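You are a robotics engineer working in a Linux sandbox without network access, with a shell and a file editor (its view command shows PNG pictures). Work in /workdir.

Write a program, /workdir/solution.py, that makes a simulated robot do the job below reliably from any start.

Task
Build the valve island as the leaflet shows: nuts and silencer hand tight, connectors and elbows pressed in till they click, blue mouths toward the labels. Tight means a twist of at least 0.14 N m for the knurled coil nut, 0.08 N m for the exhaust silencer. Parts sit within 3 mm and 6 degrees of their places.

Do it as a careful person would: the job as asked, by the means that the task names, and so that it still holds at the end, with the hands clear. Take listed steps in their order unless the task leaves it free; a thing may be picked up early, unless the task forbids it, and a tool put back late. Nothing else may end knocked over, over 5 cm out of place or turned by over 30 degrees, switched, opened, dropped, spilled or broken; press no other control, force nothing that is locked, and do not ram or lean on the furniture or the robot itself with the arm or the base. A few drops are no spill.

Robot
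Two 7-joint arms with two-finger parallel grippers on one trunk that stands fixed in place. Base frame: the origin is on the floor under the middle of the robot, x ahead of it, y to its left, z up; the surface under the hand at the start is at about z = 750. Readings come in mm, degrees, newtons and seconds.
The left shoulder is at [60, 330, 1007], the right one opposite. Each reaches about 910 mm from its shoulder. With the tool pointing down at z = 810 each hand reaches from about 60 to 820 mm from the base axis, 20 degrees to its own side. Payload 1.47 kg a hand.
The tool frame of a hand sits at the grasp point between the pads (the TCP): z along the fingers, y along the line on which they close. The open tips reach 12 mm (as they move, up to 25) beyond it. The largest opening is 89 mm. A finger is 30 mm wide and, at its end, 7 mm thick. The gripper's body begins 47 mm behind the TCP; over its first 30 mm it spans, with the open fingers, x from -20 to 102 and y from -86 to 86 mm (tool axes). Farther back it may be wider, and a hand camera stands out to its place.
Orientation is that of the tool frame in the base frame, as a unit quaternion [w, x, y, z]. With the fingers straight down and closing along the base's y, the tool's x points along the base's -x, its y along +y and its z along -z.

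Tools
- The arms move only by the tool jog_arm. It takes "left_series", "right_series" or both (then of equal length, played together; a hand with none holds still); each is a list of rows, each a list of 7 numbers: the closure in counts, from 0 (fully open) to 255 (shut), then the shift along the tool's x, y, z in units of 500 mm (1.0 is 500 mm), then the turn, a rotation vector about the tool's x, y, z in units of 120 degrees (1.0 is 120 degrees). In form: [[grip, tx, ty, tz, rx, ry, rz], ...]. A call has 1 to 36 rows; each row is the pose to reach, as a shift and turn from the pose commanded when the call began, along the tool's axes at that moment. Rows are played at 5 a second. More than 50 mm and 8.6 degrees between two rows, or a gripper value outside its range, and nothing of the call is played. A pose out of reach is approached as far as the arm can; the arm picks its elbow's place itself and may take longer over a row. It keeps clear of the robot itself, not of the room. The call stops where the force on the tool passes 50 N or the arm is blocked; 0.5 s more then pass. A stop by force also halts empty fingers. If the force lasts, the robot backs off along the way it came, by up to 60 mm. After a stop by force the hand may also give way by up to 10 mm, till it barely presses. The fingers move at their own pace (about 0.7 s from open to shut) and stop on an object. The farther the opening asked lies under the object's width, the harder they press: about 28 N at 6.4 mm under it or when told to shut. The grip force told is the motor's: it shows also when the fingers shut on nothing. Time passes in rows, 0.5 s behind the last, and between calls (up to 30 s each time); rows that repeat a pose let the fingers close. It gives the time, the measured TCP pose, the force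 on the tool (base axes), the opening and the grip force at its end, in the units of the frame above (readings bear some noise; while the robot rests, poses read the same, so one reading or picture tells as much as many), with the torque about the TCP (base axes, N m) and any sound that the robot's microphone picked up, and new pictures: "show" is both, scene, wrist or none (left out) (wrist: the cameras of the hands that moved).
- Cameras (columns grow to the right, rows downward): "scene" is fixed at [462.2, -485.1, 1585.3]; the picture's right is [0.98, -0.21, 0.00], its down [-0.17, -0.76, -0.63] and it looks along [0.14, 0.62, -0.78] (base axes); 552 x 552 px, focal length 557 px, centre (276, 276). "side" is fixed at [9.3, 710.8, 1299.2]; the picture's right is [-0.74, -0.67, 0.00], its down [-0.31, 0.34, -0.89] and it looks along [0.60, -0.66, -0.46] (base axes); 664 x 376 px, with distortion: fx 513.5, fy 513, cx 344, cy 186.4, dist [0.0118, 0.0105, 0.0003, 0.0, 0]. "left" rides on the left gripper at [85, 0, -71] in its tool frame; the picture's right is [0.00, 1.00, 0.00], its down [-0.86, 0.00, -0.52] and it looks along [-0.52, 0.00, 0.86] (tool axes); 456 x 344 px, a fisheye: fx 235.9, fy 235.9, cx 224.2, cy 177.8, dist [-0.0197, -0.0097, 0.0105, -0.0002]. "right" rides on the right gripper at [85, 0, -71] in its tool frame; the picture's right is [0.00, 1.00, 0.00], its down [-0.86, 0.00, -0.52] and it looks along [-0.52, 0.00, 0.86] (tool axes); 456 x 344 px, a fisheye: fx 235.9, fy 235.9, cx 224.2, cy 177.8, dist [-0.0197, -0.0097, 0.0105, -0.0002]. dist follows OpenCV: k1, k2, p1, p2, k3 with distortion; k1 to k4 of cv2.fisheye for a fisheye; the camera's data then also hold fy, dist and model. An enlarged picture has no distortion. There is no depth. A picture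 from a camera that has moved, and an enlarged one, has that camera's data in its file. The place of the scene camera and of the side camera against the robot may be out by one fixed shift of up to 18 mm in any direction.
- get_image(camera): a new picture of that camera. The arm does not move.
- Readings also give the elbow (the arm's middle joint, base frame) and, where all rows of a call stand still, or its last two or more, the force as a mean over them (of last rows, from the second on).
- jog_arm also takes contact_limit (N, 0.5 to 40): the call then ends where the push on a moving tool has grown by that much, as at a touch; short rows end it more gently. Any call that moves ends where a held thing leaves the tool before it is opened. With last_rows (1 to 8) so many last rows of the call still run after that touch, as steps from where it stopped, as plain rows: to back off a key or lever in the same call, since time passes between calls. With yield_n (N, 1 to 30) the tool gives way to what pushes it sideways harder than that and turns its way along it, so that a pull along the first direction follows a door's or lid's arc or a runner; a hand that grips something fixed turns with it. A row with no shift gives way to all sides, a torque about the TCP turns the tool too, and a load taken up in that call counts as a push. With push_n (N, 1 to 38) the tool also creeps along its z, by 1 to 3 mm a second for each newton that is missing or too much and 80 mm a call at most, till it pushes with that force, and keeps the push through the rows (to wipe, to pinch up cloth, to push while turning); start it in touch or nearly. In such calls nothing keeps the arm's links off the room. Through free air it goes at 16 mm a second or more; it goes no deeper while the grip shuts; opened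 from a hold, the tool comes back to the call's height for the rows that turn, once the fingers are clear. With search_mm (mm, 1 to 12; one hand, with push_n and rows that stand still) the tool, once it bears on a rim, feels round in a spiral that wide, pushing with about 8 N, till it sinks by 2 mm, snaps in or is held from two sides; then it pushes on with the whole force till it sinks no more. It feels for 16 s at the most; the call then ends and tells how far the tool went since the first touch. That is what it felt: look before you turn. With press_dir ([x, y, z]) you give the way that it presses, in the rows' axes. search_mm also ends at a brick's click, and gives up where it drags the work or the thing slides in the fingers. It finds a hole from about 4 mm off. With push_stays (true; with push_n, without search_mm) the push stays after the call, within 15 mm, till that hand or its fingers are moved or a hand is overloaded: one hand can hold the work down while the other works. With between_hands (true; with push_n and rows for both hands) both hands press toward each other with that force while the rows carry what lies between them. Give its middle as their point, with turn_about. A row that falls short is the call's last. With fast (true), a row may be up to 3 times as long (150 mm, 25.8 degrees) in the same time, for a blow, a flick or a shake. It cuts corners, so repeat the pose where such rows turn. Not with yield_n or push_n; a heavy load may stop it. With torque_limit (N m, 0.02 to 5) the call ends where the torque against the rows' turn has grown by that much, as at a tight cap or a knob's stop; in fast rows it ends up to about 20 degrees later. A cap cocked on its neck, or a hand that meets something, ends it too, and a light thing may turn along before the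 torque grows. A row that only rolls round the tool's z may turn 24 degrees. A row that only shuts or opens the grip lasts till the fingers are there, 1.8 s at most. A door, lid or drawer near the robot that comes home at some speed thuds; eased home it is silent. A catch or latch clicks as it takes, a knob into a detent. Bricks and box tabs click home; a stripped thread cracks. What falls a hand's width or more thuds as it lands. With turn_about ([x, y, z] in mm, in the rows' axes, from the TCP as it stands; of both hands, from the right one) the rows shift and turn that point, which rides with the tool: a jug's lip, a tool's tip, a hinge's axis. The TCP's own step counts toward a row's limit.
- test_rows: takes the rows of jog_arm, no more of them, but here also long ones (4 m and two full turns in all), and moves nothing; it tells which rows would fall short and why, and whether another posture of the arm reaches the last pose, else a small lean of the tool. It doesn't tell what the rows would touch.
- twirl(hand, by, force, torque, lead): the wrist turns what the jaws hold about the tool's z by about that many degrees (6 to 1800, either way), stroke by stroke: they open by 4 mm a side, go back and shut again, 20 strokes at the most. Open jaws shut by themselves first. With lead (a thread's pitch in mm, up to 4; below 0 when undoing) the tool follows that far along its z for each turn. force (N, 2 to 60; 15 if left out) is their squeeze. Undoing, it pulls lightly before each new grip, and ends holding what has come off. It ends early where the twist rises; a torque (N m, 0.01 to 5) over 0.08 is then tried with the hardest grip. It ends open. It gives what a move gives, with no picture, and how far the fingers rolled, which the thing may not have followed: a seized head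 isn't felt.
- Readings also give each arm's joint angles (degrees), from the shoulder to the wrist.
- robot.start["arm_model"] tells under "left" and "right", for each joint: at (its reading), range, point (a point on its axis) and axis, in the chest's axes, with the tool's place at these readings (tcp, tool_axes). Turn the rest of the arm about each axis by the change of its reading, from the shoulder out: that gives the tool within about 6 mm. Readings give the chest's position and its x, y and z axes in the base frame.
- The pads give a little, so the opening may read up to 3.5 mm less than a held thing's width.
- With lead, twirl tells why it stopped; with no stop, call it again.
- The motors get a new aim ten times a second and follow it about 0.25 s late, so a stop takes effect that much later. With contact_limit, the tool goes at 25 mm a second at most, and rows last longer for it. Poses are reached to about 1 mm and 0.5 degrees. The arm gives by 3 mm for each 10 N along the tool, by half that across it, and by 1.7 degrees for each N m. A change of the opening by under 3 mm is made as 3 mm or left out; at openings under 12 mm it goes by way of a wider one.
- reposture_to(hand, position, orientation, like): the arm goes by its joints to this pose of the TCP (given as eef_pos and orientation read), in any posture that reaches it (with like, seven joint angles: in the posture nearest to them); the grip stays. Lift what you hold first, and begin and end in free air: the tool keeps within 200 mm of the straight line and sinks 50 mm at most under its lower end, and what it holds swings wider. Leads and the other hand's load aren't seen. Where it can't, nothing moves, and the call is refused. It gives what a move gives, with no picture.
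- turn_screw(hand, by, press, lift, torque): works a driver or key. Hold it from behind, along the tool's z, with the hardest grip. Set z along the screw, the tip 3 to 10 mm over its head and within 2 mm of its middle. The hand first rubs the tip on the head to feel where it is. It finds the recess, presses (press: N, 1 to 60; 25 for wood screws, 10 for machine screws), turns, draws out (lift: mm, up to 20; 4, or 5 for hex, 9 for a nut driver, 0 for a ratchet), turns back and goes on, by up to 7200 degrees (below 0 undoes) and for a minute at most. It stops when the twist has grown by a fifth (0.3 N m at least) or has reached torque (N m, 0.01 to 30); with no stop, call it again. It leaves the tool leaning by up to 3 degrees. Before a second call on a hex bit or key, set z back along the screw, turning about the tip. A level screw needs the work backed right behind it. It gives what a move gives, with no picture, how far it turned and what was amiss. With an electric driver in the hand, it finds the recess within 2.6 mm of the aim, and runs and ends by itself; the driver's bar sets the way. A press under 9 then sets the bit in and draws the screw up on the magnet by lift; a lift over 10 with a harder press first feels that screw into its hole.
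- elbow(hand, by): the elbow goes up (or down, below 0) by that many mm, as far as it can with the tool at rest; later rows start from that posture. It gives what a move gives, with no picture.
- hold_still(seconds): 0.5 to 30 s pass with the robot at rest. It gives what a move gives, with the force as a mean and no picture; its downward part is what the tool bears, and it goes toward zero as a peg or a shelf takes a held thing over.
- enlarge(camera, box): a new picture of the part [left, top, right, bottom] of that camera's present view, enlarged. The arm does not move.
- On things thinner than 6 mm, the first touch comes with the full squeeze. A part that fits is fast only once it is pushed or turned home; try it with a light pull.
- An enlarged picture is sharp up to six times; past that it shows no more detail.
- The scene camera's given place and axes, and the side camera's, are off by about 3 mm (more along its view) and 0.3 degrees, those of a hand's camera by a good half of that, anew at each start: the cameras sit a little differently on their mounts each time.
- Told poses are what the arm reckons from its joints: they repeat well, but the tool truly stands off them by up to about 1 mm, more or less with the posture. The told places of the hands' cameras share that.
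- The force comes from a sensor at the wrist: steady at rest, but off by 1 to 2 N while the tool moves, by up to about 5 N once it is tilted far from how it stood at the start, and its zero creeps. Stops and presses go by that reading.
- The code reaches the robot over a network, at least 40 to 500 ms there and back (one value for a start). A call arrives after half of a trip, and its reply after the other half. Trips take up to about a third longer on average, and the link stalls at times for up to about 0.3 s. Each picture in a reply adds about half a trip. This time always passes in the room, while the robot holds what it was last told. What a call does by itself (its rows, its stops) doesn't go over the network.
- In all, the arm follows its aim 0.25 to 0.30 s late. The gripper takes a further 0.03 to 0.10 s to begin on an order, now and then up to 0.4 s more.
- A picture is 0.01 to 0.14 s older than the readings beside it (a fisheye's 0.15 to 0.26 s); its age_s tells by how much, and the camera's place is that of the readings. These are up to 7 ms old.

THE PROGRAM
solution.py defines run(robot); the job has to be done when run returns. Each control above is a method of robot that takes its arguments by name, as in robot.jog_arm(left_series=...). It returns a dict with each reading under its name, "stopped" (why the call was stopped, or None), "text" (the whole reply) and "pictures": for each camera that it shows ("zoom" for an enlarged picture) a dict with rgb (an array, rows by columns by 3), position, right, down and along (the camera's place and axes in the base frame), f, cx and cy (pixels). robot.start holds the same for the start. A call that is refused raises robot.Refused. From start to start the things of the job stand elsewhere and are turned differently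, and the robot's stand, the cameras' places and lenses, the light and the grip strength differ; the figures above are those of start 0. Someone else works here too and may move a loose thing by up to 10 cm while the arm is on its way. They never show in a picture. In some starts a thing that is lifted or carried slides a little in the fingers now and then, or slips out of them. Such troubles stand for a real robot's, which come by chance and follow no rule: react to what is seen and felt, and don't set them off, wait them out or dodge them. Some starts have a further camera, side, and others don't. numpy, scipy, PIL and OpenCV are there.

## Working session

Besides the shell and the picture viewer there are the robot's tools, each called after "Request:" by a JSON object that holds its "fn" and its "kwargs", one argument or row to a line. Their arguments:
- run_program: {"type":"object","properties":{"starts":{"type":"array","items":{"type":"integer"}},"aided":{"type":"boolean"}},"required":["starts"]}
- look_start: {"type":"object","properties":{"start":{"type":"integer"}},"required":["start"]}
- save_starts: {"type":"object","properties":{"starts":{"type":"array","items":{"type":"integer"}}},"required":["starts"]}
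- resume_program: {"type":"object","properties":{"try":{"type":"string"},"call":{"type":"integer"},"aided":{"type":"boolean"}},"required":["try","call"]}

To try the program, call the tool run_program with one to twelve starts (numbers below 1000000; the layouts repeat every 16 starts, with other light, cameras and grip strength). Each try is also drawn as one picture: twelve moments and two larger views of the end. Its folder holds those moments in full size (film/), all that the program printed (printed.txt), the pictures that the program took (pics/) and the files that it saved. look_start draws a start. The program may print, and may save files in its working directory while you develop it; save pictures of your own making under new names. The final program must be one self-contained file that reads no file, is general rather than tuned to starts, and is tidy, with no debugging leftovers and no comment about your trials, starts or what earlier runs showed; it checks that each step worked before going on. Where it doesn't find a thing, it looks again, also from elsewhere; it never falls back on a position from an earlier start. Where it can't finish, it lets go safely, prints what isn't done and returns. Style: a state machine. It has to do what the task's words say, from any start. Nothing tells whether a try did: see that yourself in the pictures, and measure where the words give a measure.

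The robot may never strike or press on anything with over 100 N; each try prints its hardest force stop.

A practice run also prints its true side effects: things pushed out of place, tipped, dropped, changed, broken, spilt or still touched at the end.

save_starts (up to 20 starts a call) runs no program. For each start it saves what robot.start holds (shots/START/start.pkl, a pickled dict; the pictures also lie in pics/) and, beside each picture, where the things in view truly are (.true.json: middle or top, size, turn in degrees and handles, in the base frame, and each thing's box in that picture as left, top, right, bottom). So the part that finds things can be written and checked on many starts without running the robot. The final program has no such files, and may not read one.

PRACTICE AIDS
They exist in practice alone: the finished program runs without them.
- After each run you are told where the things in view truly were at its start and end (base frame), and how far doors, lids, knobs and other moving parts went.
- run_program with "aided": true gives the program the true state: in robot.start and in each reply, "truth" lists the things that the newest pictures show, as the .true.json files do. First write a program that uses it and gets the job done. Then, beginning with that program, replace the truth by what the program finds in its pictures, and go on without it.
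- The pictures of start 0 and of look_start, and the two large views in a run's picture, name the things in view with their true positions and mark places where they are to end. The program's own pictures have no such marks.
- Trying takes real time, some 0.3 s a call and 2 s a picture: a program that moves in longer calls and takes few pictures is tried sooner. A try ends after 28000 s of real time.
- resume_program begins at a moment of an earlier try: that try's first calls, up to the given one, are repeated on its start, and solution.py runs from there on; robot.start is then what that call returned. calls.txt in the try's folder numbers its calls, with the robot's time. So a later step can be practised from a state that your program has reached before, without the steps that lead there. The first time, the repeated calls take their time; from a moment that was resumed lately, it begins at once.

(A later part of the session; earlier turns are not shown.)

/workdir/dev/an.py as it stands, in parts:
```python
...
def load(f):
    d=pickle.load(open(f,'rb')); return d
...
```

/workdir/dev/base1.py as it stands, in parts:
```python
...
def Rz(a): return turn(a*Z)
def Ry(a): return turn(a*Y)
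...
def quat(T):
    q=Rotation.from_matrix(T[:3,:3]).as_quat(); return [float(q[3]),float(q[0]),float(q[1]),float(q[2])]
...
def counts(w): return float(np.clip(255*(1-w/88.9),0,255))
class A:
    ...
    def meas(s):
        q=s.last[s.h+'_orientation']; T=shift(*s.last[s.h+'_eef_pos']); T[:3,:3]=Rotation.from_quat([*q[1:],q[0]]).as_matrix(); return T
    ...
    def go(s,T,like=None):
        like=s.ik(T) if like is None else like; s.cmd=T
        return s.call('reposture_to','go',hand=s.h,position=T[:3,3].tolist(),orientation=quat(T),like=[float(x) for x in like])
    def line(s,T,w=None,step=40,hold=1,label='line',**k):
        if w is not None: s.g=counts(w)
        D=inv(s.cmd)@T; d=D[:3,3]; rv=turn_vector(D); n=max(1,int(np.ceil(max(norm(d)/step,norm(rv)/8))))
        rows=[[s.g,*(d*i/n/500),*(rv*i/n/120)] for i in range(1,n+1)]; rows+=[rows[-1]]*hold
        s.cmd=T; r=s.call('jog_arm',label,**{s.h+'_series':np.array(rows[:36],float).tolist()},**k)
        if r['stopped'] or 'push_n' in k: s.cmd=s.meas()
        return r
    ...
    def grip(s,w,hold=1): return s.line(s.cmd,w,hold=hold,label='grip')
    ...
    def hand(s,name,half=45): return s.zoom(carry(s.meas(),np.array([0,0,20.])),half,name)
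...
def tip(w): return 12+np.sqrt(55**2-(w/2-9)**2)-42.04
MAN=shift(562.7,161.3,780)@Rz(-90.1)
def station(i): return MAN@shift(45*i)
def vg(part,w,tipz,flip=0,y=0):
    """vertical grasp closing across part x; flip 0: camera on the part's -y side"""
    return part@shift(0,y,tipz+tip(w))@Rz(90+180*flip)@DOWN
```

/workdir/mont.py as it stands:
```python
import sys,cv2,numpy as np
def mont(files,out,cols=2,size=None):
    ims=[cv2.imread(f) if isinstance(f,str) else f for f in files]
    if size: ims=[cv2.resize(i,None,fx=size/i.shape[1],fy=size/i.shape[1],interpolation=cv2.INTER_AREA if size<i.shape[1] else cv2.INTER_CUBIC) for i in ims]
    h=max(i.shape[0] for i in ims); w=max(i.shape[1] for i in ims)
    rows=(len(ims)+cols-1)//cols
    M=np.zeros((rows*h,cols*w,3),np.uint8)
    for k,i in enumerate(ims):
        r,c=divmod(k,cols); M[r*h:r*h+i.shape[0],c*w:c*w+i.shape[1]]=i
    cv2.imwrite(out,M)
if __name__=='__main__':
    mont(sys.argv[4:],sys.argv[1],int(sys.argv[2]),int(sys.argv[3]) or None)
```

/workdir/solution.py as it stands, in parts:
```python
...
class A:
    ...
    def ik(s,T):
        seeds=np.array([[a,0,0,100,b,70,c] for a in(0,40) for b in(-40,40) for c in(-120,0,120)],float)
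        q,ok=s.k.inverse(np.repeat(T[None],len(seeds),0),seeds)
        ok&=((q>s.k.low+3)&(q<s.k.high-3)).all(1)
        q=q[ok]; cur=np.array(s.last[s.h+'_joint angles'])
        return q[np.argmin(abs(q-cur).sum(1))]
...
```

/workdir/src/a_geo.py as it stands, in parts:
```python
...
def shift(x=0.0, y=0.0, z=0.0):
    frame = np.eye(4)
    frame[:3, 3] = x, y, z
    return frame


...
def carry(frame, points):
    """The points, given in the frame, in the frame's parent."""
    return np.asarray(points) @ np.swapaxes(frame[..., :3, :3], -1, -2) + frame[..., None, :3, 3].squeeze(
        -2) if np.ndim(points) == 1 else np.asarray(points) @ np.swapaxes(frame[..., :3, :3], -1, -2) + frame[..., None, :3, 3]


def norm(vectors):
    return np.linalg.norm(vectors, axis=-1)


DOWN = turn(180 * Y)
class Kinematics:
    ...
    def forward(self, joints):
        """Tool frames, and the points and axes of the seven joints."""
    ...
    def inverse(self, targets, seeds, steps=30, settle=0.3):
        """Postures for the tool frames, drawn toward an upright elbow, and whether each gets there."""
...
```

Request:
{"fn": "resume_program", "kwargs": {
  "try": "010_start6",
  "call": 30,
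  "aided": true
}}

```text
start 6: the program ran to its end; ended at 194 s after 6 calls; force stops 0; side effects: none; picture: runs/011_start6/film.png
truly, at the start (base frame, mm): valve coil middle [707.0, 233.0, 765.0], turned 31.0 degrees; valve coil middle [398.0, 377.0, 765.0], turned 133.0 degrees; valve coil middle [654.0, 416.0, 765.0], turned -92.0 degrees; valve coil middle [497.0, 321.0, 765.0], turned -67.0 degrees; knurled coil nut middle [396.0, 8.0, 756.0], turned 139.0 degrees; knurled coil nut middle [399.0, 180.0, 756.0], turned -107.0 degrees; knurled coil nut middle [647.0, 355.0, 756.0], turned 106.0 degrees; knurled coil nut middle [546.0, 381.0, 756.0], turned -36.0 degrees; coil connector middle [732.0, 27.0, 761.0], turned -96.0 degrees; coil connector middle [405.0, 82.0, 761.0], turned 114.0 degrees; coil connector middle [737.0, -258.0, 761.0], turned 137.0 degrees; coil connector middle [745.0, -82.0, 761.0], turned 171.0 degrees; air elbow middle [674.0, 147.0, 757.0], turned 94.0 degrees; air elbow middle [495.0, -176.0, 757.0], turned -135.0 degrees; air elbow middle [438.0, -249.0, 757.0], turned -2.0 degrees; air elbow middle [607.0, -147.0, 757.0], turned -162.0 degrees
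truly, at the end (base frame, mm): valve coil middle [707.0, 233.0, 765.0], turned 31.0 degrees; valve coil middle [398.0, 377.0, 765.0], turned 133.0 degrees; valve coil middle [654.0, 416.0, 765.0], turned -92.0 degrees; valve coil middle [577.0, 162.0, 797.0], turned -90.0 degrees; knurled coil nut middle [396.0, 8.0, 756.0], turned 139.0 degrees; knurled coil nut middle [562.0, 162.0, 818.0], turned -124.0 degrees; knurled coil nut middle [647.0, 355.0, 756.0], turned 106.0 degrees; knurled coil nut middle [546.0, 381.0, 756.0], turned -36.0 degrees; coil connector middle [732.0, 27.0, 761.0], turned -96.0 degrees; coil connector middle [405.0, 82.0, 761.0], turned 114.0 degrees; coil connector middle [737.0, -258.0, 761.0], turned 137.0 degrees; coil connector middle [745.0, -82.0, 761.0], turned 171.0 degrees; air elbow middle [674.0, 147.0, 757.0], turned 94.0 degrees; air elbow middle [495.0, -176.0, 757.0], turned -135.0 degrees; air elbow middle [438.0, -249.0, 757.0], turned -2.0 degrees; air elbow middle [607.0, -147.0, 757.0], turned -162.0 degrees
355.0, 756.0], 'size': [21.0, 21.0, 13.0], 'yaw': 106.0, 'tilt': 0, 'foot_top_z': [750.0, 763.0]}, {'name': 'knurled coil nut', 'centre': [546.0, 381.0, 756.0], 'size': [21.0, 21.0, 13.0], 'yaw': -36.0, 'tilt': 0, 'foot_top_z': [750.0, 763.0]}]
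{'stopped': None, 'time': 126.9, 'chest position': [-0.0, 0.1, 1007.2], 'chest axes': [[1.0, 0.0, 0.0], [0.0, 1.0, 0.0], [0.0, 0.0, 1.0]], 'fingers rolled': 720.0, 'strokes': 5}
twirl      t173.8 p[562.1 161.4 841.6] e[ 0.1  0.3 -0.6][ 0.12  0.23 -0.12] F[0.0, -0.2, -0.4] M[0.03, 0.0, 0.0] w31.5/0.1 J[-14, 24, 36, 113, -18, 49, -149]  ['fingers rolled: 720.0', 'strokes: 5']
[{'name': 'knurled coil nut', 'centre': [396.0, 8.0, 756.0], 'size': [21.0, 21.0, 13.0], 'yaw': 139.0, 'tilt': 0, 'foot_top_z': [750.0, 763.0]}, {'name': 'knurled coil nut', 'centre': [562.0, 162.0, 818.0], 'size': [21.0, 21.0, 13.0], 'yaw': -103.0, 'tilt': 0, 'foot_top_z': [812.0, 825.0]}, {'name': 'knurled coil nut', 'centre': [647.0, 355.0, 756.0], 'size': [21.0, 21.0, 13.0], 'yaw': 106.0, 'tilt': 0, 'foot_top_z': [750.0, 763.0]}, {'name': 'knurled coil nut', 'centre': [546.0, 381.0, 756.0], 'size': [21.0, 21.0, 13.0], 'yaw': -36.0, 'tilt': 0, 'foot_top_z': [750.0, 763.0]}]
{'stopped': None, 'time': 173.8, 'chest position': [-0.0, 0.1, 1007.2], 'chest axes': [[1.0, 0.0, 0.0], [0.0, 1.0, 0.0], [0.0, 0.0, 1.0]], 'fingers rolled': 720.0, 'strokes': 5}
twirl      t193.6 p[562.1 161.4 841.8] e[0.  0.  0.2][ -1.    0.7 154.8] F[-0.1, 0.0, -0.6] M[0.0, -0.01, 0.0] w31.8/0.1 J[8, 20, 11, 113, -5, 46, -4] the twist at the wrist rose to the torque asked for ['fingers rolled: 11.0', 'strokes: 2', 'stopped: the twist at the wrist rose to the torque asked for']
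[{'name': 'knurled coil nut', 'centre': [396.0, 8.0, 756.0], 'size': [21.0, 21.0, 13.0], 'yaw': 139.0, 'tilt': 0, 'foot_top_z': [750.0, 763.0]}, {'name': 'knurled coil nut', 'centre': [562.0, 162.0, 818.0], 'size': [21.0, 21.0, 13.0], 'yaw': -124.0, 'tilt': 0, 'foot_top_z': [812.0, 825.0]}, {'name': 'knurled coil nut', 'centre': [647.0, 355.0, 756.0], 'size': [21.0, 21.0, 13.0], 'yaw': 106.0, 'tilt': 0, 'foot_top_z': [750.0, 763.0]}, {'name': 'knurled coil nut', 'centre': [546.0, 381.0, 756.0], 'size': [21.0, 21.0, 13.0], 'yaw': -36.0, 'tilt': 0, 'foot_top_z': [750.0, 763.0]}]
{'stopped': 'the twist at the wrist rose to the torque asked for', 'time': 193.6, 'chest position': [-0.0, 0.1, 1007.2], 'chest axes': [[1.0, 0.0, 0.0], [0.0, 1.0, 0.0], [0.0, 0.0, 1.0]], 'fingers rolled': 11.0, 'strokes': 2}
```

```bash
cd /workdir && sed -i 's/MAN=shift(562.7,161.3,780)/MAN=shift(562.4,161.5,782)/' dev/base1.py && cat >> dev/base1.py <<'EOF'
def lying(p,heading,up):
    """part frame with z toward heading, x up*vertical"""
    z=np.array([np.cos(np.radians(heading)),np.sin(np.radians(heading)),0]); x=up*Z; T=shift(*p); T[:3,:3]=np.c_[x,np.cross(z,x),z]; return T
def tg(w,ymid,up,t,zc,half,camdown,gap=1.5):
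    """tilted grasp in the part frame: low corner at z=zc, gap over the table (part half-thickness half)"""
    c,s=np.cos(np.radians(t)),np.sin(np.radians(t)); U=up*X
    z=-(c*U+s*Z); low=c*Z-s*U
    corner=U*(-half+gap-4*(c+s-1))+zc*Z+ymid*Y
    x=low if camdown else -low
    T=shift(*(corner-16*low-tip(w)*z)); T[:3,:3]=np.c_[x,np.cross(z,x),z]; return T
def tr(a,name,near):
    L=[t for t in a.last.get('truth',[]) if name in t['name']]
    if L:
        t=min(L,key=lambda t:norm(np.array(t['centre'])-near)); print('   TRUTH',t['name'],t['centre'],t['yaw'],t['tilt'],t['foot_top_z'])
STRIP=shift(681,7,772)@Rz(-89.7)
EOF
cat > dev/e7.py <<'EOF'
def run(robot):
    a=A(robot,'left',g=counts(32))
    a.up(40)
    # connector
    P=lying([419.5,84.2,761],194,1); G=tg(27,0,1,30,17.3,11,True)
    back=shift(z=-60)
    a.go(P@G@back); a.line(P@G,40); a.hand('c0'); a.grip(0); a.up(70); a.hand('c1')
    S=shift(400,270,750)@Rz(180); 
    for yaw in (0,90,180,270):
        S=shift(400,270,750)@Rz(yaw)
        if (S@G)[0,2]>.7: break
    a.go(shift(z=70)@S@G); a.line(shift(z=5)@S@G); a.line(shift(z=-1)@S@G,step=1,contact_limit=3); a.hand('c2'); a.grip(38); a.line(a.cmd@back); a.hand('c3'); tr(a,'connector',S[:3,3]); a.up(40)
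    G=vg(np.eye(4),22,6,1,3); best=None
    S=S if S[1,1]>0 else S@Rz(180)
    a.go(shift(z=70)@S@G); a.hand('c4'); a.line(S@G,36); a.grip(0); a.up(70); a.hand('c5'); a.up(30)
    T=station(0)@shift(0,31,12)@G
    a.go(shift(z=40)@T); a.line(shift(z=12)@T); a.hand('c6')
    a.line(shift(z=-3)@T,step=1,contact_limit=4); a.hand('c7'); tr(a,'connector',T[:3,3])
    for i in range(10):
        r=a.up(-1.2,hold=2)
        if r['left_force'][2]>32: break
    a.hand('c8'); tr(a,'connector',T[:3,3]); a.up(5); a.grip(32); a.up(60); a.hand('c9'); tr(a,'connector',T[:3,3]); a.up(30)
    # elbow
    P=lying([693.6,156.1,756.9],184,1)
    up=1 if P[1,1]>0 else -1
    P=lying([693.6,156.1,756.9],184,up); G=tg(28.75,-7.6,up,30,35,6.9,True)
    a.go(shift(z=80)@P@G); a.grip(42); a.hand('e0'); a.line(shift(z=20)@P@G); a.line(P@G); a.hand('e1'); a.grip(0); a.up(100); a.hand('e2')
    for yaw in (0,90,180,270):
        S=STRIP@shift(84,0,0)@Rz(yaw)
        if (S@G)[0,2]>.7: break
    a.go(shift(z=90)@S@G); a.line(shift(z=4)@S@G); a.hand('e3'); a.line(shift(z=-7)@S@G,step=1,contact_limit=3); a.hand('e4'); tr(a,'elbow',S[:3,3]); a.grip(38); a.hand('e5'); a.up(70); a.hand('e6'); tr(a,'elbow',S[:3,3])
EOF
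cat src/a_geo.py dev/base1.py dev/e7.py > solution.py; grep -n . runs/010_start6/calls.txt | sed -n 12,20p
```

```text
12:12 24.5 s hold_still
13:13 24.6 s enlarge
14:14 25.9 s jog_arm
15:15 27.1 s jog_arm
16:16 27.2 s enlarge
17:17 28.3 s jog_arm
18:18 29.8 s reposture_to
19:19 31.0 s jog_arm
20:20 32.3 s jog_arm
```

Request:
{"fn": "resume_program", "kwargs": {
  "try": "010_start6",
  "call": 16,
  "aided": true
}}

```text
start 6: the program crashed; ended at 35 s after 8 calls; force stops 0; side effects: vi plug2 is still touched; picture: runs/012_start6/film.png
truly, at the start (base frame, mm): valve coil middle [707.0, 233.0, 765.0], turned 31.0 degrees; valve coil middle [398.0, 377.0, 765.0], turned 133.0 degrees; valve coil middle [654.0, 416.0, 765.0], turned -92.0 degrees; valve coil middle [497.0, 321.0, 765.0], turned -67.0 degrees; knurled coil nut middle [396.0, 8.0, 756.0], turned 139.0 degrees; knurled coil nut middle [399.0, 180.0, 756.0], turned -107.0 degrees; knurled coil nut middle [647.0, 355.0, 756.0], turned 106.0 degrees; knurled coil nut middle [546.0, 381.0, 756.0], turned -36.0 degrees; coil connector middle [732.0, 27.0, 761.0], turned -96.0 degrees; coil connector middle [405.0, 82.0, 761.0], turned 114.0 degrees; coil connector middle [737.0, -258.0, 761.0], turned 137.0 degrees; coil connector middle [745.0, -82.0, 761.0], turned 171.0 degrees; air elbow middle [674.0, 147.0, 757.0], turned 94.0 degrees; air elbow middle [495.0, -176.0, 757.0], turned -135.0 degrees; air elbow middle [438.0, -249.0, 757.0], turned -2.0 degrees; air elbow middle [607.0, -147.0, 757.0], turned -162.0 degrees
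truly, at the end (base frame, mm): valve coil middle [707.0, 233.0, 765.0], turned 31.0 degrees; valve coil middle [398.0, 377.0, 765.0], turned 133.0 degrees; valve coil middle [654.0, 416.0, 765.0], turned -92.0 degrees; valve coil middle [577.0, 162.0, 797.0], turned -90.0 degrees; knurled coil nut middle [396.0, 8.0, 756.0], turned 139.0 degrees; knurled coil nut middle [399.0, 180.0, 756.0], turned -107.0 degrees; knurled coil nut middle [647.0, 355.0, 756.0], turned 106.0 degrees; knurled coil nut middle [546.0, 381.0, 756.0], turned -36.0 degrees; coil connector middle [732.0, 27.0, 761.0], turned -96.0 degrees; coil connector middle [405.0, 82.0, 831.0], turned 130.0 degrees; coil connector middle [737.0, -258.0, 761.0], turned 137.0 degrees; coil connector middle [745.0, -82.0, 761.0], turned 171.0 degrees; air elbow middle [674.0, 147.0, 757.0], turned 94.0 degrees; air elbow middle [495.0, -176.0, 757.0], turned -135.0 degrees; air elbow middle [438.0, -249.0, 757.0], turned -2.0 degrees; air elbow middle [607.0, -147.0, 757.0], turned -162.0 degrees
line       t28.5 p[563.6 160.7 917.2] e[ 0.8 -0.4 -0.6][ 0.    0.11 -0.  ] F[0.3, 0.0, -0.3] M[0.0, 0.05, -0.01] w31.8/0.0 J[18, 14, 1, 107, 0, 58, 19]  ["left joints allow a turn about the tool's z of: [200.0, -160.0]"]
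go         t31.1 p[374.8  72.6 831.8] e[-0.23 -0.51  0.35][-0.04 -0.01 -0.1 ] F[0.0, 0.1, -0.4] M[0.01, -0.03, -0.01] w31.8/0.0 J[30, -3, 16, 149, -57, 30, -70]  
line       t32.4 p[404.8  80.2 779.5] e[ 0.66 -0.17  0.01][-0.07 -0.01  0.01] F[0.2, -0.2, -0.4] M[0.03, 0.0, 0.0] w39.9/0.0 J[28, 10, 13, 144, -75, 27, -57]  ["left joints allow a turn about the tool's z of: [120.0, -230.0]"]
grip       t33.8 p[404.1  80.4 779.5] e[-0.04  0.03  0.01][-0.07 -0.01  0.01] F[0.3, 0.0, -0.3] M[0.02, 0.02, 0.0] w26.9/27.6 J[28, 10, 13, 144, -75, 27, -56]  ["left joints allow a turn about the tool's z of: [120.0, -230.0]"]
line       t35.0 p[403.8  80.2 849.7] e[-0.34 -0.17  0.21][0.04 0.   0.04] F[0.0, 0.2, -0.6] M[0.0, -0.03, -0.03] w26.9/28.1 J[28, -3, 15, 147, -54, 30, -77]  ["left joints allow a turn about the tool's z of: [90.0, -250.0]"]
Traceback (most recent call last):
  File "solution.py", line 186, in run
    a.go(shift(z=70)@S@G); a.line(shift(z=5)@S@G); a.line(shift(z=-1)@S@G,step=1,contact_limit=3); a.hand('c2'); a.grip(38); a.line(a.cmd@back); a.hand('c3'); tr(a,'connector',S[:3,3]); a.up(40)
    ~~~~^^^^^^^^^^^^^^^^^
  File "solution.py", line 129, in go
    return s.call('reposture_to','go',hand=s.h,position=T[:3,3].tolist(),orientation=quat(T),like=[float(x) for x in like])
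           ~~~~~~^^^^^^^^^^^^^^^^^^^^^^^^^^^^^^^^^^^^^^^^^^^^^^^^^^^^^^^^^^^^^^^^^^^^^^^^^^^^^^^^^^^^^^^^^^^^^^^^^^^^^^^^^^
  File "solution.py", line 115, in call
    r=getattr(s.r,name)(**k); s.last.update(r); h=s.h
Refused: it found no way there; nothing moved
```

```bash
cd /workdir/runs/012_start6 && python3 ../../mont.py ../../tmp/a.png 3 552 c0.png c1.png film/11*.png; cd /workdir; python3 - <<'EOF'
exec(open('/workdir/solution.py').read())
class R: start=pickle.load(open('/workdir/shots/6/start.pkl','rb'))
a=A(R,'left'); a.last['left_joint angles']=[28, -3, 15, 147, -54, 30, -77]
G=tg(27,0,1,30,17.3,11,True)
for x,y in((400,270),(480,300),(560,280)):
  for yaw in (0,90,180,270):
    S=shift(x,y,750)@Rz(yaw)
    try: print(x,y,yaw,(S@G)[:3,2],a.ik(shift(z=70)@S@G))
    except Exception as e: print(yaw,'none')
EOF
```

```text
0 none
400 270 90 [-0.   -0.87 -0.5 ] [  72.65  -62.95 -101.98  145.76   -9.33   48.49 -103.25]
400 270 180 [ 0.87 -0.   -0.5 ] [  17.75  -23.73   -1.41  177.57 -154.53   35.63  166.76]
400 270 270 [ 0.    0.87 -0.5 ] [ 36.49  20.21   3.6  126.77 -42.76  84.03 155.85]
0 none
480 300 90 [-0.   -0.87 -0.5 ] [ 80.68 -98.92 -95.99 124.89 -43.52  67.79 -76.06]
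480 300 180 [ 0.87 -0.   -0.5 ] [ 10.51  27.34  -0.66 170.22   8.67 -77.28   3.35]
480 300 270 [ 0.    0.87 -0.5 ] [ 28.55  26.82   2.79 116.66 -49.32  82.97 149.68]
0 none
560 280 90 [-0.   -0.87 -0.5 ] [ -18.61   32.29    0.03  108.36   57.13   77.76 -142.03]
560 280 180 [ 0.87 -0.   -0.5 ] [  2.55  28.59   9.94 156.13  13.42 -65.27  -4.16]
560 280 270 [ 0.    0.87 -0.5 ] [ 27.78  38.8    1.62  96.92 -50.08  86.88 142.76]
```

View /workdir/tmp/a.png

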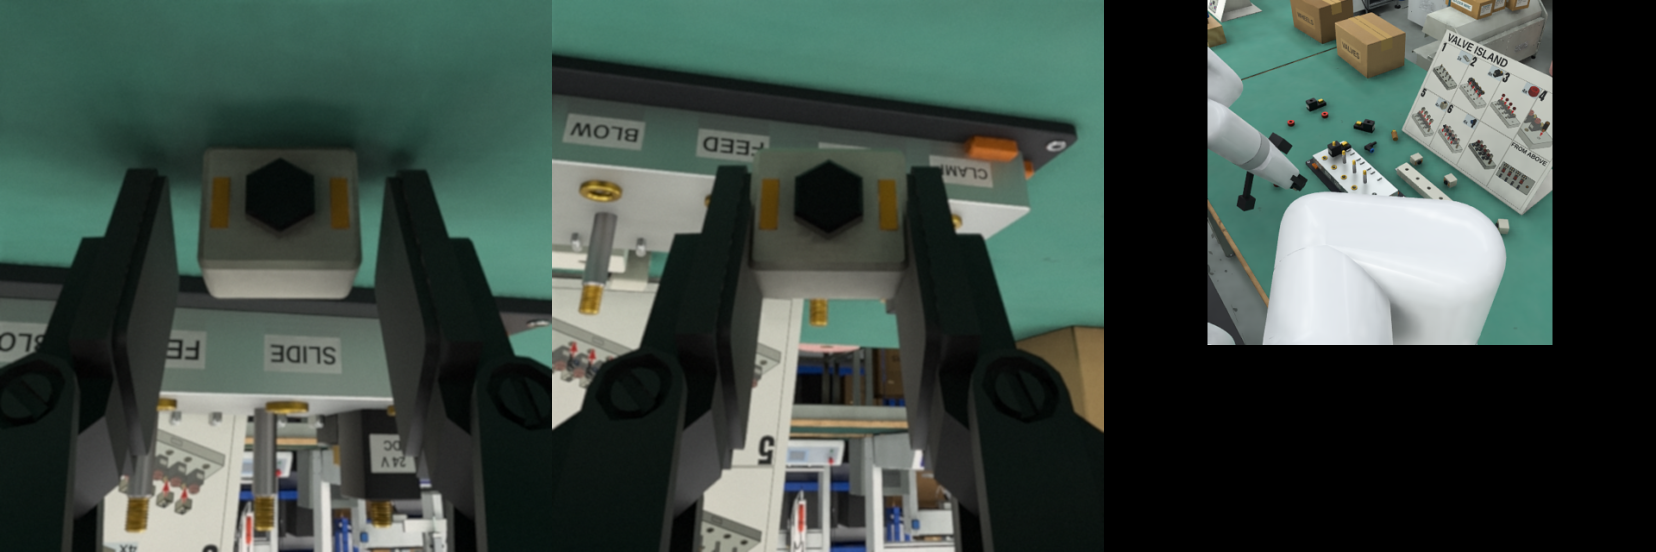

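```bash
cd /workdir && cat >> dev/base1.py <<'EOF'
def best(a,Ts):
    cur=np.array(a.last[a.h+'_joint angles']); Ts=np.array(Ts)
    seeds=np.array([[j,10,0,110,b,60,c] for j in(20,) for b in(-50,50) for c in(-120,0,120)],float)
    q,ok=a.k.inverse(np.repeat(Ts,len(seeds),0),np.tile(seeds,(len(Ts),1)))
    ok&=((q>a.k.low+10)&(q<a.k.high-10)).all(1)&(q[:,3]<152)&(q[:,3]>35)&(abs(q[:,2])<25)&(q[:,5]>20)
    c=np.where(ok,abs(q-cur).sum(1),1e9); i=np.argmin(c); print('best',i//len(seeds),q[i],c[i]); return i//len(seeds),q[i]
EOF
cat > dev/e7.py <<'EOF'
def run(robot):
    a=A(robot,'left',g=255)
    G=tg(27,0,1,30,17.3,11,True); back=shift(z=-60)
    Ss=[shift(480,330,750)@Rz(y) for y in range(0,360,15)]; i,q=best(a,[shift(z=70)@S@G for S in Ss]); S=Ss[i]
    a.up(60); a.go(shift(z=100)@S@G,q); a.line(shift(z=5)@S@G); a.line(shift(z=-1)@S@G,step=1,contact_limit=3); a.hand('c2'); a.grip(38); a.line(a.cmd@back); a.hand('c3'); tr(a,'connector',S[:3,3]); a.up(40)
    G=vg(np.eye(4),22,6,1,3)
    Ss=[S,S@Rz(180)]; i,q=best(a,[shift(z=70)@S@G for S in Ss]); S=Ss[i]
    a.go(shift(z=70)@S@G,q); a.hand('c4'); a.line(S@G,36); a.grip(0); a.up(70); a.hand('c5'); a.up(30)
    T=station(0)@shift(0,31,12)@G
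    a.go(shift(z=40)@T); a.line(shift(z=12)@T); a.hand('c6')
    a.line(shift(z=-3)@T,step=1,contact_limit=4); a.hand('c7'); tr(a,'connector',T[:3,3])
    for i in range(12):
        r=a.up(-1.2,hold=2)
        if r['left_force'][2]>32: break
    a.hand('c8'); tr(a,'connector',T[:3,3]); a.up(5); a.grip(32); a.up(60); a.hand('c9'); tr(a,'connector',T[:3,3]); a.up(30)
    # elbow
    P=lying([693.6,156.1,756.9],184,1)
    up=1 if P[1,1]>0 else -1
    P=lying([693.6,156.1,756.9],184,up); G=tg(28.75,-7.6,up,30,35,6.9,True)
    a.go(shift(z=100)@P@G,best(a,[shift(z=100)@P@G])[1]); a.grip(42); a.hand('e0'); a.line(shift(z=20)@P@G); a.line(P@G); a.hand('e1'); a.grip(0); a.up(120); a.hand('e2')
    Ss=[STRIP@shift(42,0,0)@Rz(y) for y in range(0,360,15)]; i,q=best(a,[shift(z=70)@S@G for S in Ss]); S=Ss[i]
    a.go(shift(z=90)@S@G,q); a.line(shift(z=4)@S@G); a.hand('e3'); a.line(shift(z=-7)@S@G,step=1,contact_limit=3); a.hand('e4'); tr(a,'elbow',S[:3,3]); a.grip(38); a.hand('e5'); a.up(70); a.hand('e6'); tr(a,'elbow',S[:3,3])
EOF
cat src/a_geo.py dev/base1.py dev/e7.py > solution.py; cat runs/012_start6/calls.txt | tail -9
```

```text
15 27.1 s jog_arm
16 27.2 s enlarge
17 28.5 s jog_arm
18 31.1 s reposture_to
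19 32.4 s jog_arm
20 32.5 s enlarge
21 33.8 s jog_arm
22 35.0 s jog_arm
23 35.1 s enlarge
```

Request:
{"fn": "resume_program", "kwargs": {
  "try": "012_start6",
  "call": 22,
  "aided": true
}}

```text
start 6: the program crashed; ended at 36 s after 2 calls; force stops 0; side effects: vi plug2 is still touched; picture: runs/013_start6/film.png
truly, at the start (base frame, mm): valve coil middle [707.0, 233.0, 765.0], turned 31.0 degrees; valve coil middle [398.0, 377.0, 765.0], turned 133.0 degrees; valve coil middle [654.0, 416.0, 765.0], turned -92.0 degrees; valve coil middle [497.0, 321.0, 765.0], turned -67.0 degrees; knurled coil nut middle [396.0, 8.0, 756.0], turned 139.0 degrees; knurled coil nut middle [399.0, 180.0, 756.0], turned -107.0 degrees; knurled coil nut middle [647.0, 355.0, 756.0], turned 106.0 degrees; knurled coil nut middle [546.0, 381.0, 756.0], turned -36.0 degrees; coil connector middle [732.0, 27.0, 761.0], turned -96.0 degrees; coil connector middle [405.0, 82.0, 761.0], turned 114.0 degrees; coil connector middle [737.0, -258.0, 761.0], turned 137.0 degrees; coil connector middle [745.0, -82.0, 761.0], turned 171.0 degrees; air elbow middle [674.0, 147.0, 757.0], turned 94.0 degrees; air elbow middle [495.0, -176.0, 757.0], turned -135.0 degrees; air elbow middle [438.0, -249.0, 757.0], turned -2.0 degrees; air elbow middle [607.0, -147.0, 757.0], turned -162.0 degrees
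truly, at the end (base frame, mm): valve coil middle [707.0, 233.0, 765.0], turned 31.0 degrees; valve coil middle [398.0, 377.0, 765.0], turned 133.0 degrees; valve coil middle [654.0, 416.0, 765.0], turned -92.0 degrees; valve coil middle [577.0, 162.0, 797.0], turned -90.0 degrees; knurled coil nut middle [396.0, 8.0, 756.0], turned 139.0 degrees; knurled coil nut middle [399.0, 180.0, 756.0], turned -107.0 degrees; knurled coil nut middle [647.0, 355.0, 756.0], turned 106.0 degrees; knurled coil nut middle [546.0, 381.0, 756.0], turned -36.0 degrees; coil connector middle [732.0, 27.0, 761.0], turned -96.0 degrees; coil connector middle [406.0, 82.0, 891.0], turned 144.0 degrees; coil connector middle [737.0, -258.0, 761.0], turned 137.0 degrees; coil connector middle [745.0, -82.0, 761.0], turned 171.0 degrees; air elbow middle [674.0, 147.0, 757.0], turned 94.0 degrees; air elbow middle [495.0, -176.0, 757.0], turned -135.0 degrees; air elbow middle [438.0, -249.0, 757.0], turned -2.0 degrees; air elbow middle [607.0, -147.0, 757.0], turned -162.0 degrees
best 16 [ 28.     9.86   0.17 143.37 -76.98  62.71 149.57] 314.66950334998563
line       t36.2 p[404.1  80.2 910. ] e[0.3 0.  0.5][ 0. -0.  0.] F[-0.1, -0.1, -0.6] M[0.03, -0.04, -0.01] w26.9/27.8 J[30, -12, 14, 146, -40, 36, -91]  ["left joints allow a turn about the tool's z of: [80.0, -330.0]"]
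Traceback (most recent call last):
  File "solution.py", line 185, in run
    a.up(60); a.go(shift(z=100)@S@G,q); a.line(shift(z=5)@S@G); a.line(shift(z=-1)@S@G,step=1,contact_limit=3); a.hand('c2'); a.grip(38); a.line(a.cmd@back); a.hand('c3'); tr(a,'connector',S[:3,3]); a.up(40)
              ~~~~^^^^^^^^^^^^^^^^^^^^
  File "solution.py", line 129, in go
    return s.call('reposture_to','go',hand=s.h,position=T[:3,3].tolist(),orientation=quat(T),like=[float(x) for x in like])
           ~~~~~~^^^^^^^^^^^^^^^^^^^^^^^^^^^^^^^^^^^^^^^^^^^^^^^^^^^^^^^^^^^^^^^^^^^^^^^^^^^^^^^^^^^^^^^^^^^^^^^^^^^^^^^^^^
  File "solution.py", line 115, in call
    r=getattr(s.r,name)(**k); s.last.update(r); h=s.h
Refused: it found no way there; nothing moved
```

```bash
cd /workdir && cat > dev/e8.py <<'EOF'
def run(robot):
    a=A(robot,'left',g=255)
    q0=np.array(a.last['left_joint angles']); T0=a.meas()
    def attempt(name,q=None,T=None,like=True,back=True):
        if T is None: T=a.k.forward(q)[0][0]
        qs=np.array(a.last['left_joint angles']); t0=a.last['time']
        path=a.k.forward(np.linspace(qs,q,30))[0]; cam=carry(path,np.array([[106,0,-64.]]))[:,0,2]
        try:
            r=a.r.reposture_to(hand='left',position=T[:3,3].tolist(),orientation=quat(T),**({'like':[float(x) for x in q]} if like else {})); a.last.update(r)
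            res=f"OK dt {r['time']-t0:.1f} maxdq {abs(q-qs).max():.0f} got-like {np.array(r['left_joint angles'])-q}"
        except robot.Refused as e: res='REFUSED '+str(e); back=False
        print(name,np.round(q),'z',path[[0,-1],2,3],'min',path[:,2,3].min().round(),'cam',cam[[0,-1]],cam.min().round(),res)
        if back: attempt('  back',q0,T0,back=False)
    G=tg(27,0,1,30,17.3,11,True); S=shift(480,330,750)@Rz(240)
    for dz in(100,160,260):
        T=shift(z=dz)@S@G; attempt(f'dz{dz}',best(a,[T])[1],T)
    T=shift(z=100)@S@G; q=best(a,[T])[1]; attempt('nolike',q,T,like=False)
    attempt('sameJ7',np.r_[q[:6],q0[6]])
    attempt('onlyJ7',np.r_[q0[:6],q[6]])
    attempt('low',best(a,[shift(300,350,790)@DOWN@Rz(180)])[1])
    attempt('lowleaflet',best(a,[shift(700,-20,800)@DOWN@Rz(180)@Ry(25)])[1])
EOF
cat src/a_geo.py dev/base1.py dev/e8.py > solution.py; cat runs/013_start6/calls.txt | tail -3
```

```text
21 33.8 s jog_arm
22 35.0 s jog_arm
23 36.2 s jog_arm
```

Request:
{"fn": "resume_program", "kwargs": {
  "try": "013_start6",
  "call": 23,
  "aided": true
}}

```text
start 6: the program ran to its end; ended at 83 s after 14 calls; force stops 0; side effects: vi plug2 is still touched; picture: runs/014_start6/film.png
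truly, at the start (base frame, mm): valve coil middle [707.0, 233.0, 765.0], turned 31.0 degrees; valve coil middle [398.0, 377.0, 765.0], turned 133.0 degrees; valve coil middle [654.0, 416.0, 765.0], turned -92.0 degrees; valve coil middle [497.0, 321.0, 765.0], turned -67.0 degrees; knurled coil nut middle [396.0, 8.0, 756.0], turned 139.0 degrees; knurled coil nut middle [399.0, 180.0, 756.0], turned -107.0 degrees; knurled coil nut middle [647.0, 355.0, 756.0], turned 106.0 degrees; knurled coil nut middle [546.0, 381.0, 756.0], turned -36.0 degrees; coil connector middle [732.0, 27.0, 761.0], turned -96.0 degrees; coil connector middle [405.0, 82.0, 761.0], turned 114.0 degrees; coil connector middle [737.0, -258.0, 761.0], turned 137.0 degrees; coil connector middle [745.0, -82.0, 761.0], turned 171.0 degrees; air elbow middle [674.0, 147.0, 757.0], turned 94.0 degrees; air elbow middle [495.0, -176.0, 757.0], turned -135.0 degrees; air elbow middle [438.0, -249.0, 757.0], turned -2.0 degrees; air elbow middle [607.0, -147.0, 757.0], turned -162.0 degrees
truly, at the end (base frame, mm): valve coil middle [707.0, 233.0, 765.0], turned 31.0 degrees; valve coil middle [398.0, 377.0, 765.0], turned 133.0 degrees; valve coil middle [654.0, 416.0, 765.0], turned -92.0 degrees; valve coil middle [577.0, 162.0, 797.0], turned -90.0 degrees; knurled coil nut middle [396.0, 8.0, 756.0], turned 139.0 degrees; knurled coil nut middle [399.0, 180.0, 756.0], turned -107.0 degrees; knurled coil nut middle [647.0, 355.0, 756.0], turned 106.0 degrees; knurled coil nut middle [546.0, 381.0, 756.0], turned -36.0 degrees; coil connector middle [732.0, 27.0, 761.0], turned -96.0 degrees; coil connector middle [406.0, 81.0, 892.0], turned 103.0 degrees; coil connector middle [737.0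, -258.0, 761.0], turned 137.0 degrees; coil connector middle [745.0, -82.0, 761.0], turned 171.0 degrees; air elbow middle [674.0, 147.0, 757.0], turned 94.0 degrees; air elbow middle [495.0, -176.0, 757.0], turned -135.0 degrees; air elbow middle [438.0, -249.0, 757.0], turned -2.0 degrees; air elbow middle [607.0, -147.0, 757.0], turned -162.0 degrees
.57  66.89 134.64] 311.00871169772023
dz160 [ 24.  -5.   5. 144. -70.  67. 135.] z [910.06 925.83] min 900.0 cam [ 912.54 1049.63] 905.0 REFUSED it found no way there; nothing moved
best 0 [ 25.33 -16.4    4.82 139.41 -62.97  73.47 119.05] 295.4273498176892
dz260 [ 25. -16.   5. 139. -63.  73. 119.] z [ 910.06 1025.83] min 910.0 cam [ 912.54 1149.63] 913.0 OK dt 5.5 maxdq 210 got-like [-2.03 -0.3   1.68  0.29  0.07 -0.87 -0.25]
  back [ 30. -12.  14. 146. -40.  36. -91.] z [1025.93  910.06] min 910.0 cam [1149.72  912.54] 913.0 OK dt 5.2 maxdq 210 got-like [ 1.5  0.1 -1.3 -0.1 -0.7  0.5  0.8]
best 0 [ 28.56   4.53  -0.11 144.13 -74.5   63.94 144.64] 331.1258727890106
nolike [ 29.   5.  -0. 144. -75.  64. 145.] z [910.19 865.83] min 863.0 cam [912.25 989.63] 891.0 OK dt 4.7 maxdq 235 got-like [-92.76 -71.33  98.41   6.27  89.4  -38.24 -61.44]
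  back [ 30. -12.  14. 146. -40.  36. -91.] z [865.97 910.06] min 866.0 cam [989.78 912.54] 913.0 OK dt 4.4 maxdq 174 got-like [-0.1  0.   0.   0.1  0.  -0.3  0.1]
sameJ7 [ 29.   5.  -0. 144. -75.  64. -91.] z [909.67 865.8 ] min 863.0 cam [912.25 846.25] 846.0 OK dt 1.5 maxdq 35 got-like [-9.56 -0.13  9.51  0.07 -0.5   0.46  0.1 ]
  back [ 30. -12.  14. 146. -40.  36. -91.] z [866.29 910.06] min 864.0 cam [846.73 912.54] 847.0 OK dt 1.7 maxdq 35 got-like [-1.7 -0.2  1.6  0.2  0.6 -0.4 -0.6]
onlyJ7 [ 30. -12.  14. 146. -40.  36. 145.] z [909.78 910.1 ] min 910.0 cam [912.4  995.28] 912.0 OK dt 5.5 maxdq 236 got-like [-4.7  -0.2   4.6   0.    1.5  -0.4  -1.14]
  back [ 30. -12.  14. 146. -40.  36. -91.] z [909.91 910.06] min 910.0 cam [995.39 912.54] 913.0 OK dt 5.5 maxdq 235 got-like [ 2.8  0.2 -2.7 -0.2 -0.8  0.6  0.9]
best 0 [ -3.8  -24.21  -1.28 174.52  -1.07  29.69  -4.04] 1000000000.0
low [ -4. -24.  -1. 175.  -1.  30.  -4.] z [910.3 790. ] min 790.0 cam [912.74 854.  ] 854.0 OK dt 2.5 maxdq 86 got-like [-0.   -0.19  0.18  0.08 -0.33  0.11  0.44]
  back [ 30. -12.  14. 146. -40.  36. -91.] z [790.23 910.06] min 790.0 cam [854.2  912.54] 854.0 OK dt 2.5 maxdq 88 got-like [-1.7 -0.1  1.9  0.   0.2  0.   0.1]
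best 0 [ 29.39  49.39   1.88  79.53 -26.71  31.93  50.77] 302.4030404056223
lowleaflet [ 29.  49.   2.  80. -27.  32.  51.] z [910.29 800.  ] min 800.0 cam [912.26 902.8 ] 903.0 OK dt 3.9 maxdq 142 got-like [ 0.71  0.01 -0.98 -0.13  0.91  0.07 -0.47]
  back [ 30. -12.  14. 146. -40.  36. -91.] z [800.61 910.06] min 801.0 cam [903.48 912.54] 903.0 OK dt 3.9 maxdq 142 got-like [ 1.3  0.1 -1.3 -0.1 -0.3  0.   0.2]
```

```bash
cd /workdir && cat runs/014_start6/printed.txt
```

```text
best 0 [ 28.56   4.53  -0.11 144.13 -74.5   63.94 144.64] 333.12587278901054
dz100 [ 29.   5.  -0. 144. -75.  64. 145.] z [910.06 865.83] min 863.0 cam [912.54 989.63] 891.0 REFUSED it found no way there; nothing moved
best 0 [ 23.81  -5.01   5.28 144.09 -69.57  66.89 134.64] 311.00871169772023
dz160 [ 24.  -5.   5. 144. -70.  67. 135.] z [910.06 925.83] min 900.0 cam [ 912.54 1049.63] 905.0 REFUSED it found no way there; nothing moved
best 0 [ 25.33 -16.4    4.82 139.41 -62.97  73.47 119.05] 295.4273498176892
dz260 [ 25. -16.   5. 139. -63.  73. 119.] z [ 910.06 1025.83] min 910.0 cam [ 912.54 1149.63] 913.0 OK dt 5.5 maxdq 210 got-like [-2.03 -0.3   1.68  0.29  0.07 -0.87 -0.25]
  back [ 30. -12.  14. 146. -40.  36. -91.] z [1025.93  910.06] min 910.0 cam [1149.72  912.54] 913.0 OK dt 5.2 maxdq 210 got-like [ 1.5  0.1 -1.3 -0.1 -0.7  0.5  0.8]
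best 0 [ 28.56   4.53  -0.11 144.13 -74.5   63.94 144.64] 331.1258727890106
nolike [ 29.   5.  -0. 144. -75.  64. 145.] z [910.19 865.83] min 863.0 cam [912.25 989.63] 891.0 OK dt 4.7 maxdq 235 got-like [-92.76 -71.33  98.41   6.27  89.4  -38.24 -61.44]
  back [ 30. -12.  14. 146. -40.  36. -91.] z [865.97 910.06] min 866.0 cam [989.78 912.54] 913.0 OK dt 4.4 maxdq 174 got-like [-0.1  0.   0.   0.1  0.  -0.3  0.1]
sameJ7 [ 29.   5.  -0. 144. -75.  64. -91.] z [909.67 865.8 ] min 863.0 cam [912.25 846.25] 846.0 OK dt 1.5 maxdq 35 got-like [-9.56 -0.13  9.51  0.07 -0.5   0.46  0.1 ]
  back [ 30. -12.  14. 146. -40.  36. -91.] z [866.29 910.06] min 864.0 cam [846.73 912.54] 847.0 OK dt 1.7 maxdq 35 got-like [-1.7 -0.2  1.6  0.2  0.6 -0.4 -0.6]
onlyJ7 [ 30. -12.  14. 146. -40.  36. 145.] z [909.78 910.1 ] min 910.0 cam [912.4  995.28] 912.0 OK dt 5.5 maxdq 236 got-like [-4.7  -0.2   4.6   0.    1.5  -0.4  -1.14]
  back [ 30. -12.  14. 146. -40.  36. -91.] z [909.91 910.06] min 910.0 cam [995.39 912.54] 913.0 OK dt 5.5 maxdq 235 got-like [ 2.8  0.2 -2.7 -0.2 -0.8  0.6  0.9]
best 0 [ -3.8  -24.21  -1.28 174.52  -1.07  29.69  -4.04] 1000000000.0
low [ -4. -24.  -1. 175.  -1.  30.  -4.] z [910.3 790. ] min 790.0 cam [912.74 854.  ] 854.0 OK dt 2.5 maxdq 86 got-like [-0.   -0.19  0.18  0.08 -0.33  0.11  0.44]
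  back [ 30. -12.  14. 146. -40.  36. -91.] z [790.23 910.06] min 790.0 cam [854.2  912.54] 854.0 OK dt 2.5 maxdq 88 got-like [-1.7 -0.1  1.9  0.   0.2  0.   0.1]
best 0 [ 29.39  49.39   1.88  79.53 -26.71  31.93  50.77] 302.4030404056223
lowleaflet [ 29.  49.   2.  80. -27.  32.  51.] z [910.29 800.  ] min 800.0 cam [912.26 902.8 ] 903.0 OK dt 3.9 maxdq 142 got-like [ 0.71  0.01 -0.98 -0.13  0.91  0.07 -0.47]
  back [ 30. -12.  14. 146. -40.  36. -91.] z [800.61 910.06] min 801.0 cam [903.48 912.54] 903.0 OK dt 3.9 maxdq 142 got-like [ 1.3  0.1 -1.3 -0.1 -0.3  0.   0.2]
```

```bash
cd /workdir && python3 - <<'EOF'
s=open('dev/e8.py').read()
i=s.index("    G=tg(27")
s=s[:i]+'''    G=tg(27,0,1,30,17.3,11,True); S=shift(480,330,750)@Rz(240)
    T=shift(z=100)@S@G; q=best(a,[T])[1]
    for f in(.25,.5,.75,1): attempt(f'frac{f}',q0+(q-q0)*f,back=False)
    attempt('back',q0,T0,back=False)
    attempt('again',q,T)
    for f in(.6,.7,.8,.9): attempt(f'direct{f}',q0+(q-q0)*f)
    attempt('front',best(a,[shift(460,80,800)@DOWN@Rz(180)])[1],back=False)
    attempt('through',best(a,[shift(640,80,800)@DOWN@Rz(180)])[1],back=False)
    print(a.last['text'])
'''
open('dev/e8.py','w').write(s)
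EOF
cat src/a_geo.py dev/base1.py dev/e8.py > solution.py
```

```text
(no output)
```

Request:
{"fn": "resume_program", "kwargs": {
  "try": "013_start6",
  "call": 23,
  "aided": false
}}

```text
start 6: the program ran to its end; ended at 83 s after 17 calls; force stops 1, the hardest at 109 N; side effects: vi base is still touched; vi plug2 is still touched; picture: runs/015_start6/film.png
truly, at the start (base frame, mm): valve coil middle [707.0, 233.0, 765.0], turned 31.0 degrees; valve coil middle [398.0, 377.0, 765.0], turned 133.0 degrees; valve coil middle [654.0, 416.0, 765.0], turned -92.0 degrees; valve coil middle [497.0, 321.0, 765.0], turned -67.0 degrees; knurled coil nut middle [396.0, 8.0, 756.0], turned 139.0 degrees; knurled coil nut middle [399.0, 180.0, 756.0], turned -107.0 degrees; knurled coil nut middle [647.0, 355.0, 756.0], turned 106.0 degrees; knurled coil nut middle [546.0, 381.0, 756.0], turned -36.0 degrees; coil connector middle [732.0, 27.0, 761.0], turned -96.0 degrees; coil connector middle [405.0, 82.0, 761.0], turned 114.0 degrees; coil connector middle [737.0, -258.0, 761.0], turned 137.0 degrees; coil connector middle [745.0, -82.0, 761.0], turned 171.0 degrees; air elbow middle [674.0, 147.0, 757.0], turned 94.0 degrees; air elbow middle [495.0, -176.0, 757.0], turned -135.0 degrees; air elbow middle [438.0, -249.0, 757.0], turned -2.0 degrees; air elbow middle [607.0, -147.0, 757.0], turned -162.0 degrees
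truly, at the end (base frame, mm): valve coil middle [707.0, 233.0, 765.0], turned 31.0 degrees; valve coil middle [398.0, 377.0, 765.0], turned 133.0 degrees; valve coil middle [654.0, 416.0, 765.0], turned -92.0 degrees; valve coil middle [578.0, 162.0, 797.0], turned -90.0 degrees; knurled coil nut middle [396.0, 8.0, 756.0], turned 139.0 degrees; knurled coil nut middle [399.0, 180.0, 756.0], turned -107.0 degrees; knurled coil nut middle [647.0, 355.0, 756.0], turned 106.0 degrees; knurled coil nut middle [546.0, 381.0, 756.0], turned -36.0 degrees; coil connector middle [732.0, 27.0, 761.0], turned -96.0 degrees; coil connector middle [496.0, 72.0, 774.0], turned -177.0 degrees; coil connector middle [737.0, -258.0, 761.0], turned 137.0 degrees; coil connector middle [745.0, -82.0, 761.0], turned 171.0 degrees; air elbow middle [674.0, 147.0, 757.0], turned 94.0 degrees; air elbow middle [495.0, -176.0, 757.0], turned -135.0 degrees; air elbow middle [438.0, -249.0, 757.0], turned -2.0 degrees; air elbow middle [607.0, -147.0, 757.0], turned -162.0 degrees
54] 891.0 OK dt 3.5 maxdq 141 got-like [ 0.2  0.1  0.1 -0.2 -0.2  0.5  0.2]
direct0.7 [ 29.  -1.   4. 145. -64.  56.  74.] z [910.37 863.77] min 864.0 cam [912.5  944.83] 891.0 OK dt 4.1 maxdq 165 got-like [-4.25 -0.32  4.14  0.21  0.03 -0.34 -0.19]
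  back [ 30. -12.  14. 146. -40.  36. -91.] z [864.34 910.06] min 864.0 cam [945.64 912.54] 892.0 OK dt 4.0 maxdq 165 got-like [ 0.2  0.  -0.1 -0.1 -0.5  0.1  0.6]
direct0.8 [ 29.   1.   3. 145. -68.  58.  97.] z [911.08 863.07] min 863.0 cam [912.84 965.47] 892.0 OK dt 4.5 maxdq 188 got-like [-4.49 -0.03  4.56 -0.   -0.28  0.09 -0.17]
  back [ 30. -12.  14. 146. -40.  36. -91.] z [863.66 910.06] min 864.0 cam [965.89 912.54] 891.0 OK dt 4.5 maxdq 188 got-like [ 1.8  0.1 -1.7 -0.1 -1.   0.3  1.1]
direct0.9 [ 29.   3.   1. 144. -71.  61. 121.] z [910.7  863.78] min 863.0 cam [912.5  981.77] 892.0 OK dt 5.0 maxdq 211 got-like [-5.72 -0.03  5.69 -0.12 -0.09  0.33 -0.05]
  back [ 30. -12.  14. 146. -40.  36. -91.] z [864.71 910.06] min 864.0 cam [982.71 912.54] 891.0 OK dt 5.0 maxdq 212 got-like [ 0.5  0.  -0.4  0.  -0.6  0.1  0.5]
best 0 [ 31.54  15.54   0.48 127.83  -0.22  36.64  32.18] 223.3658122021792
front [ 32.  16.   0. 128.  -0.  37.  32.] z [910.45 800.  ] min 800.0 cam [912.3 864. ] 864.0 OK dt 3.3 maxdq 123 got-like [ 1.26 -0.04 -1.28 -0.03  0.12 -0.14  0.02]
best 0 [23.7  41.95 -0.48 84.87  0.4  53.19 23.1 ] 105.08874776478386
through [24. 42. -0. 85.  0. 53. 23.] z [800.69 800.  ] min 800.0 cam [865.28 864.  ] 864.0 OK dt 1.2 maxdq 43 got-like [  6.7  -15.55   0.38  26.83   0.8   -4.19   5.9 ]
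time: 83.0
left_eef_pos: [496.8, 70.7, 789.5]
left_orientation: [-0.024, 0.998, -0.004, -0.057]
left_force: [-43.0, 9.2, 9.0]
left_wrist_torque: [0.27, 0.24, 0.28]
left_gripper_width: 26.9
left_gripper_force: 27.7
left_joint angles: [30.4, 26.4, -0.1, 111.7, 1.2, 49.0, 29.0]
left_elbow: [212.8, 240.2, 1246.0]
right_eef_pos: [299.1, -449.7, 1000.5]
right_orientation: [0.002, -0.001, 1.0, 0.0]
right_force: [-0.5, 0.2, 0.0]
right_wrist_torque: [-0.01, -0.06, -0.01]
right_gripper_width: 88.9
right_gripper_force: 0.1
right_joint angles: [-39.2, -43.1, 9.7, 147.0, 6.9, 75.7, 146.1]
right_elbow: [-60.1, -220.1, 1256.0]
chest position: [-1.1, -0.0, 1007.2]
chest axes: [[1.0, 0.0, 0.0013], [0.0, 1.0, -0.0001], [-0.0013, 0.0001, 1.0]]
stops so far: 1, the hardest at 109 N
stopped (left hand): the force on the tool passed its limit at 109 N (the readings are from after the stop); the commanded pose is now the measured one
```

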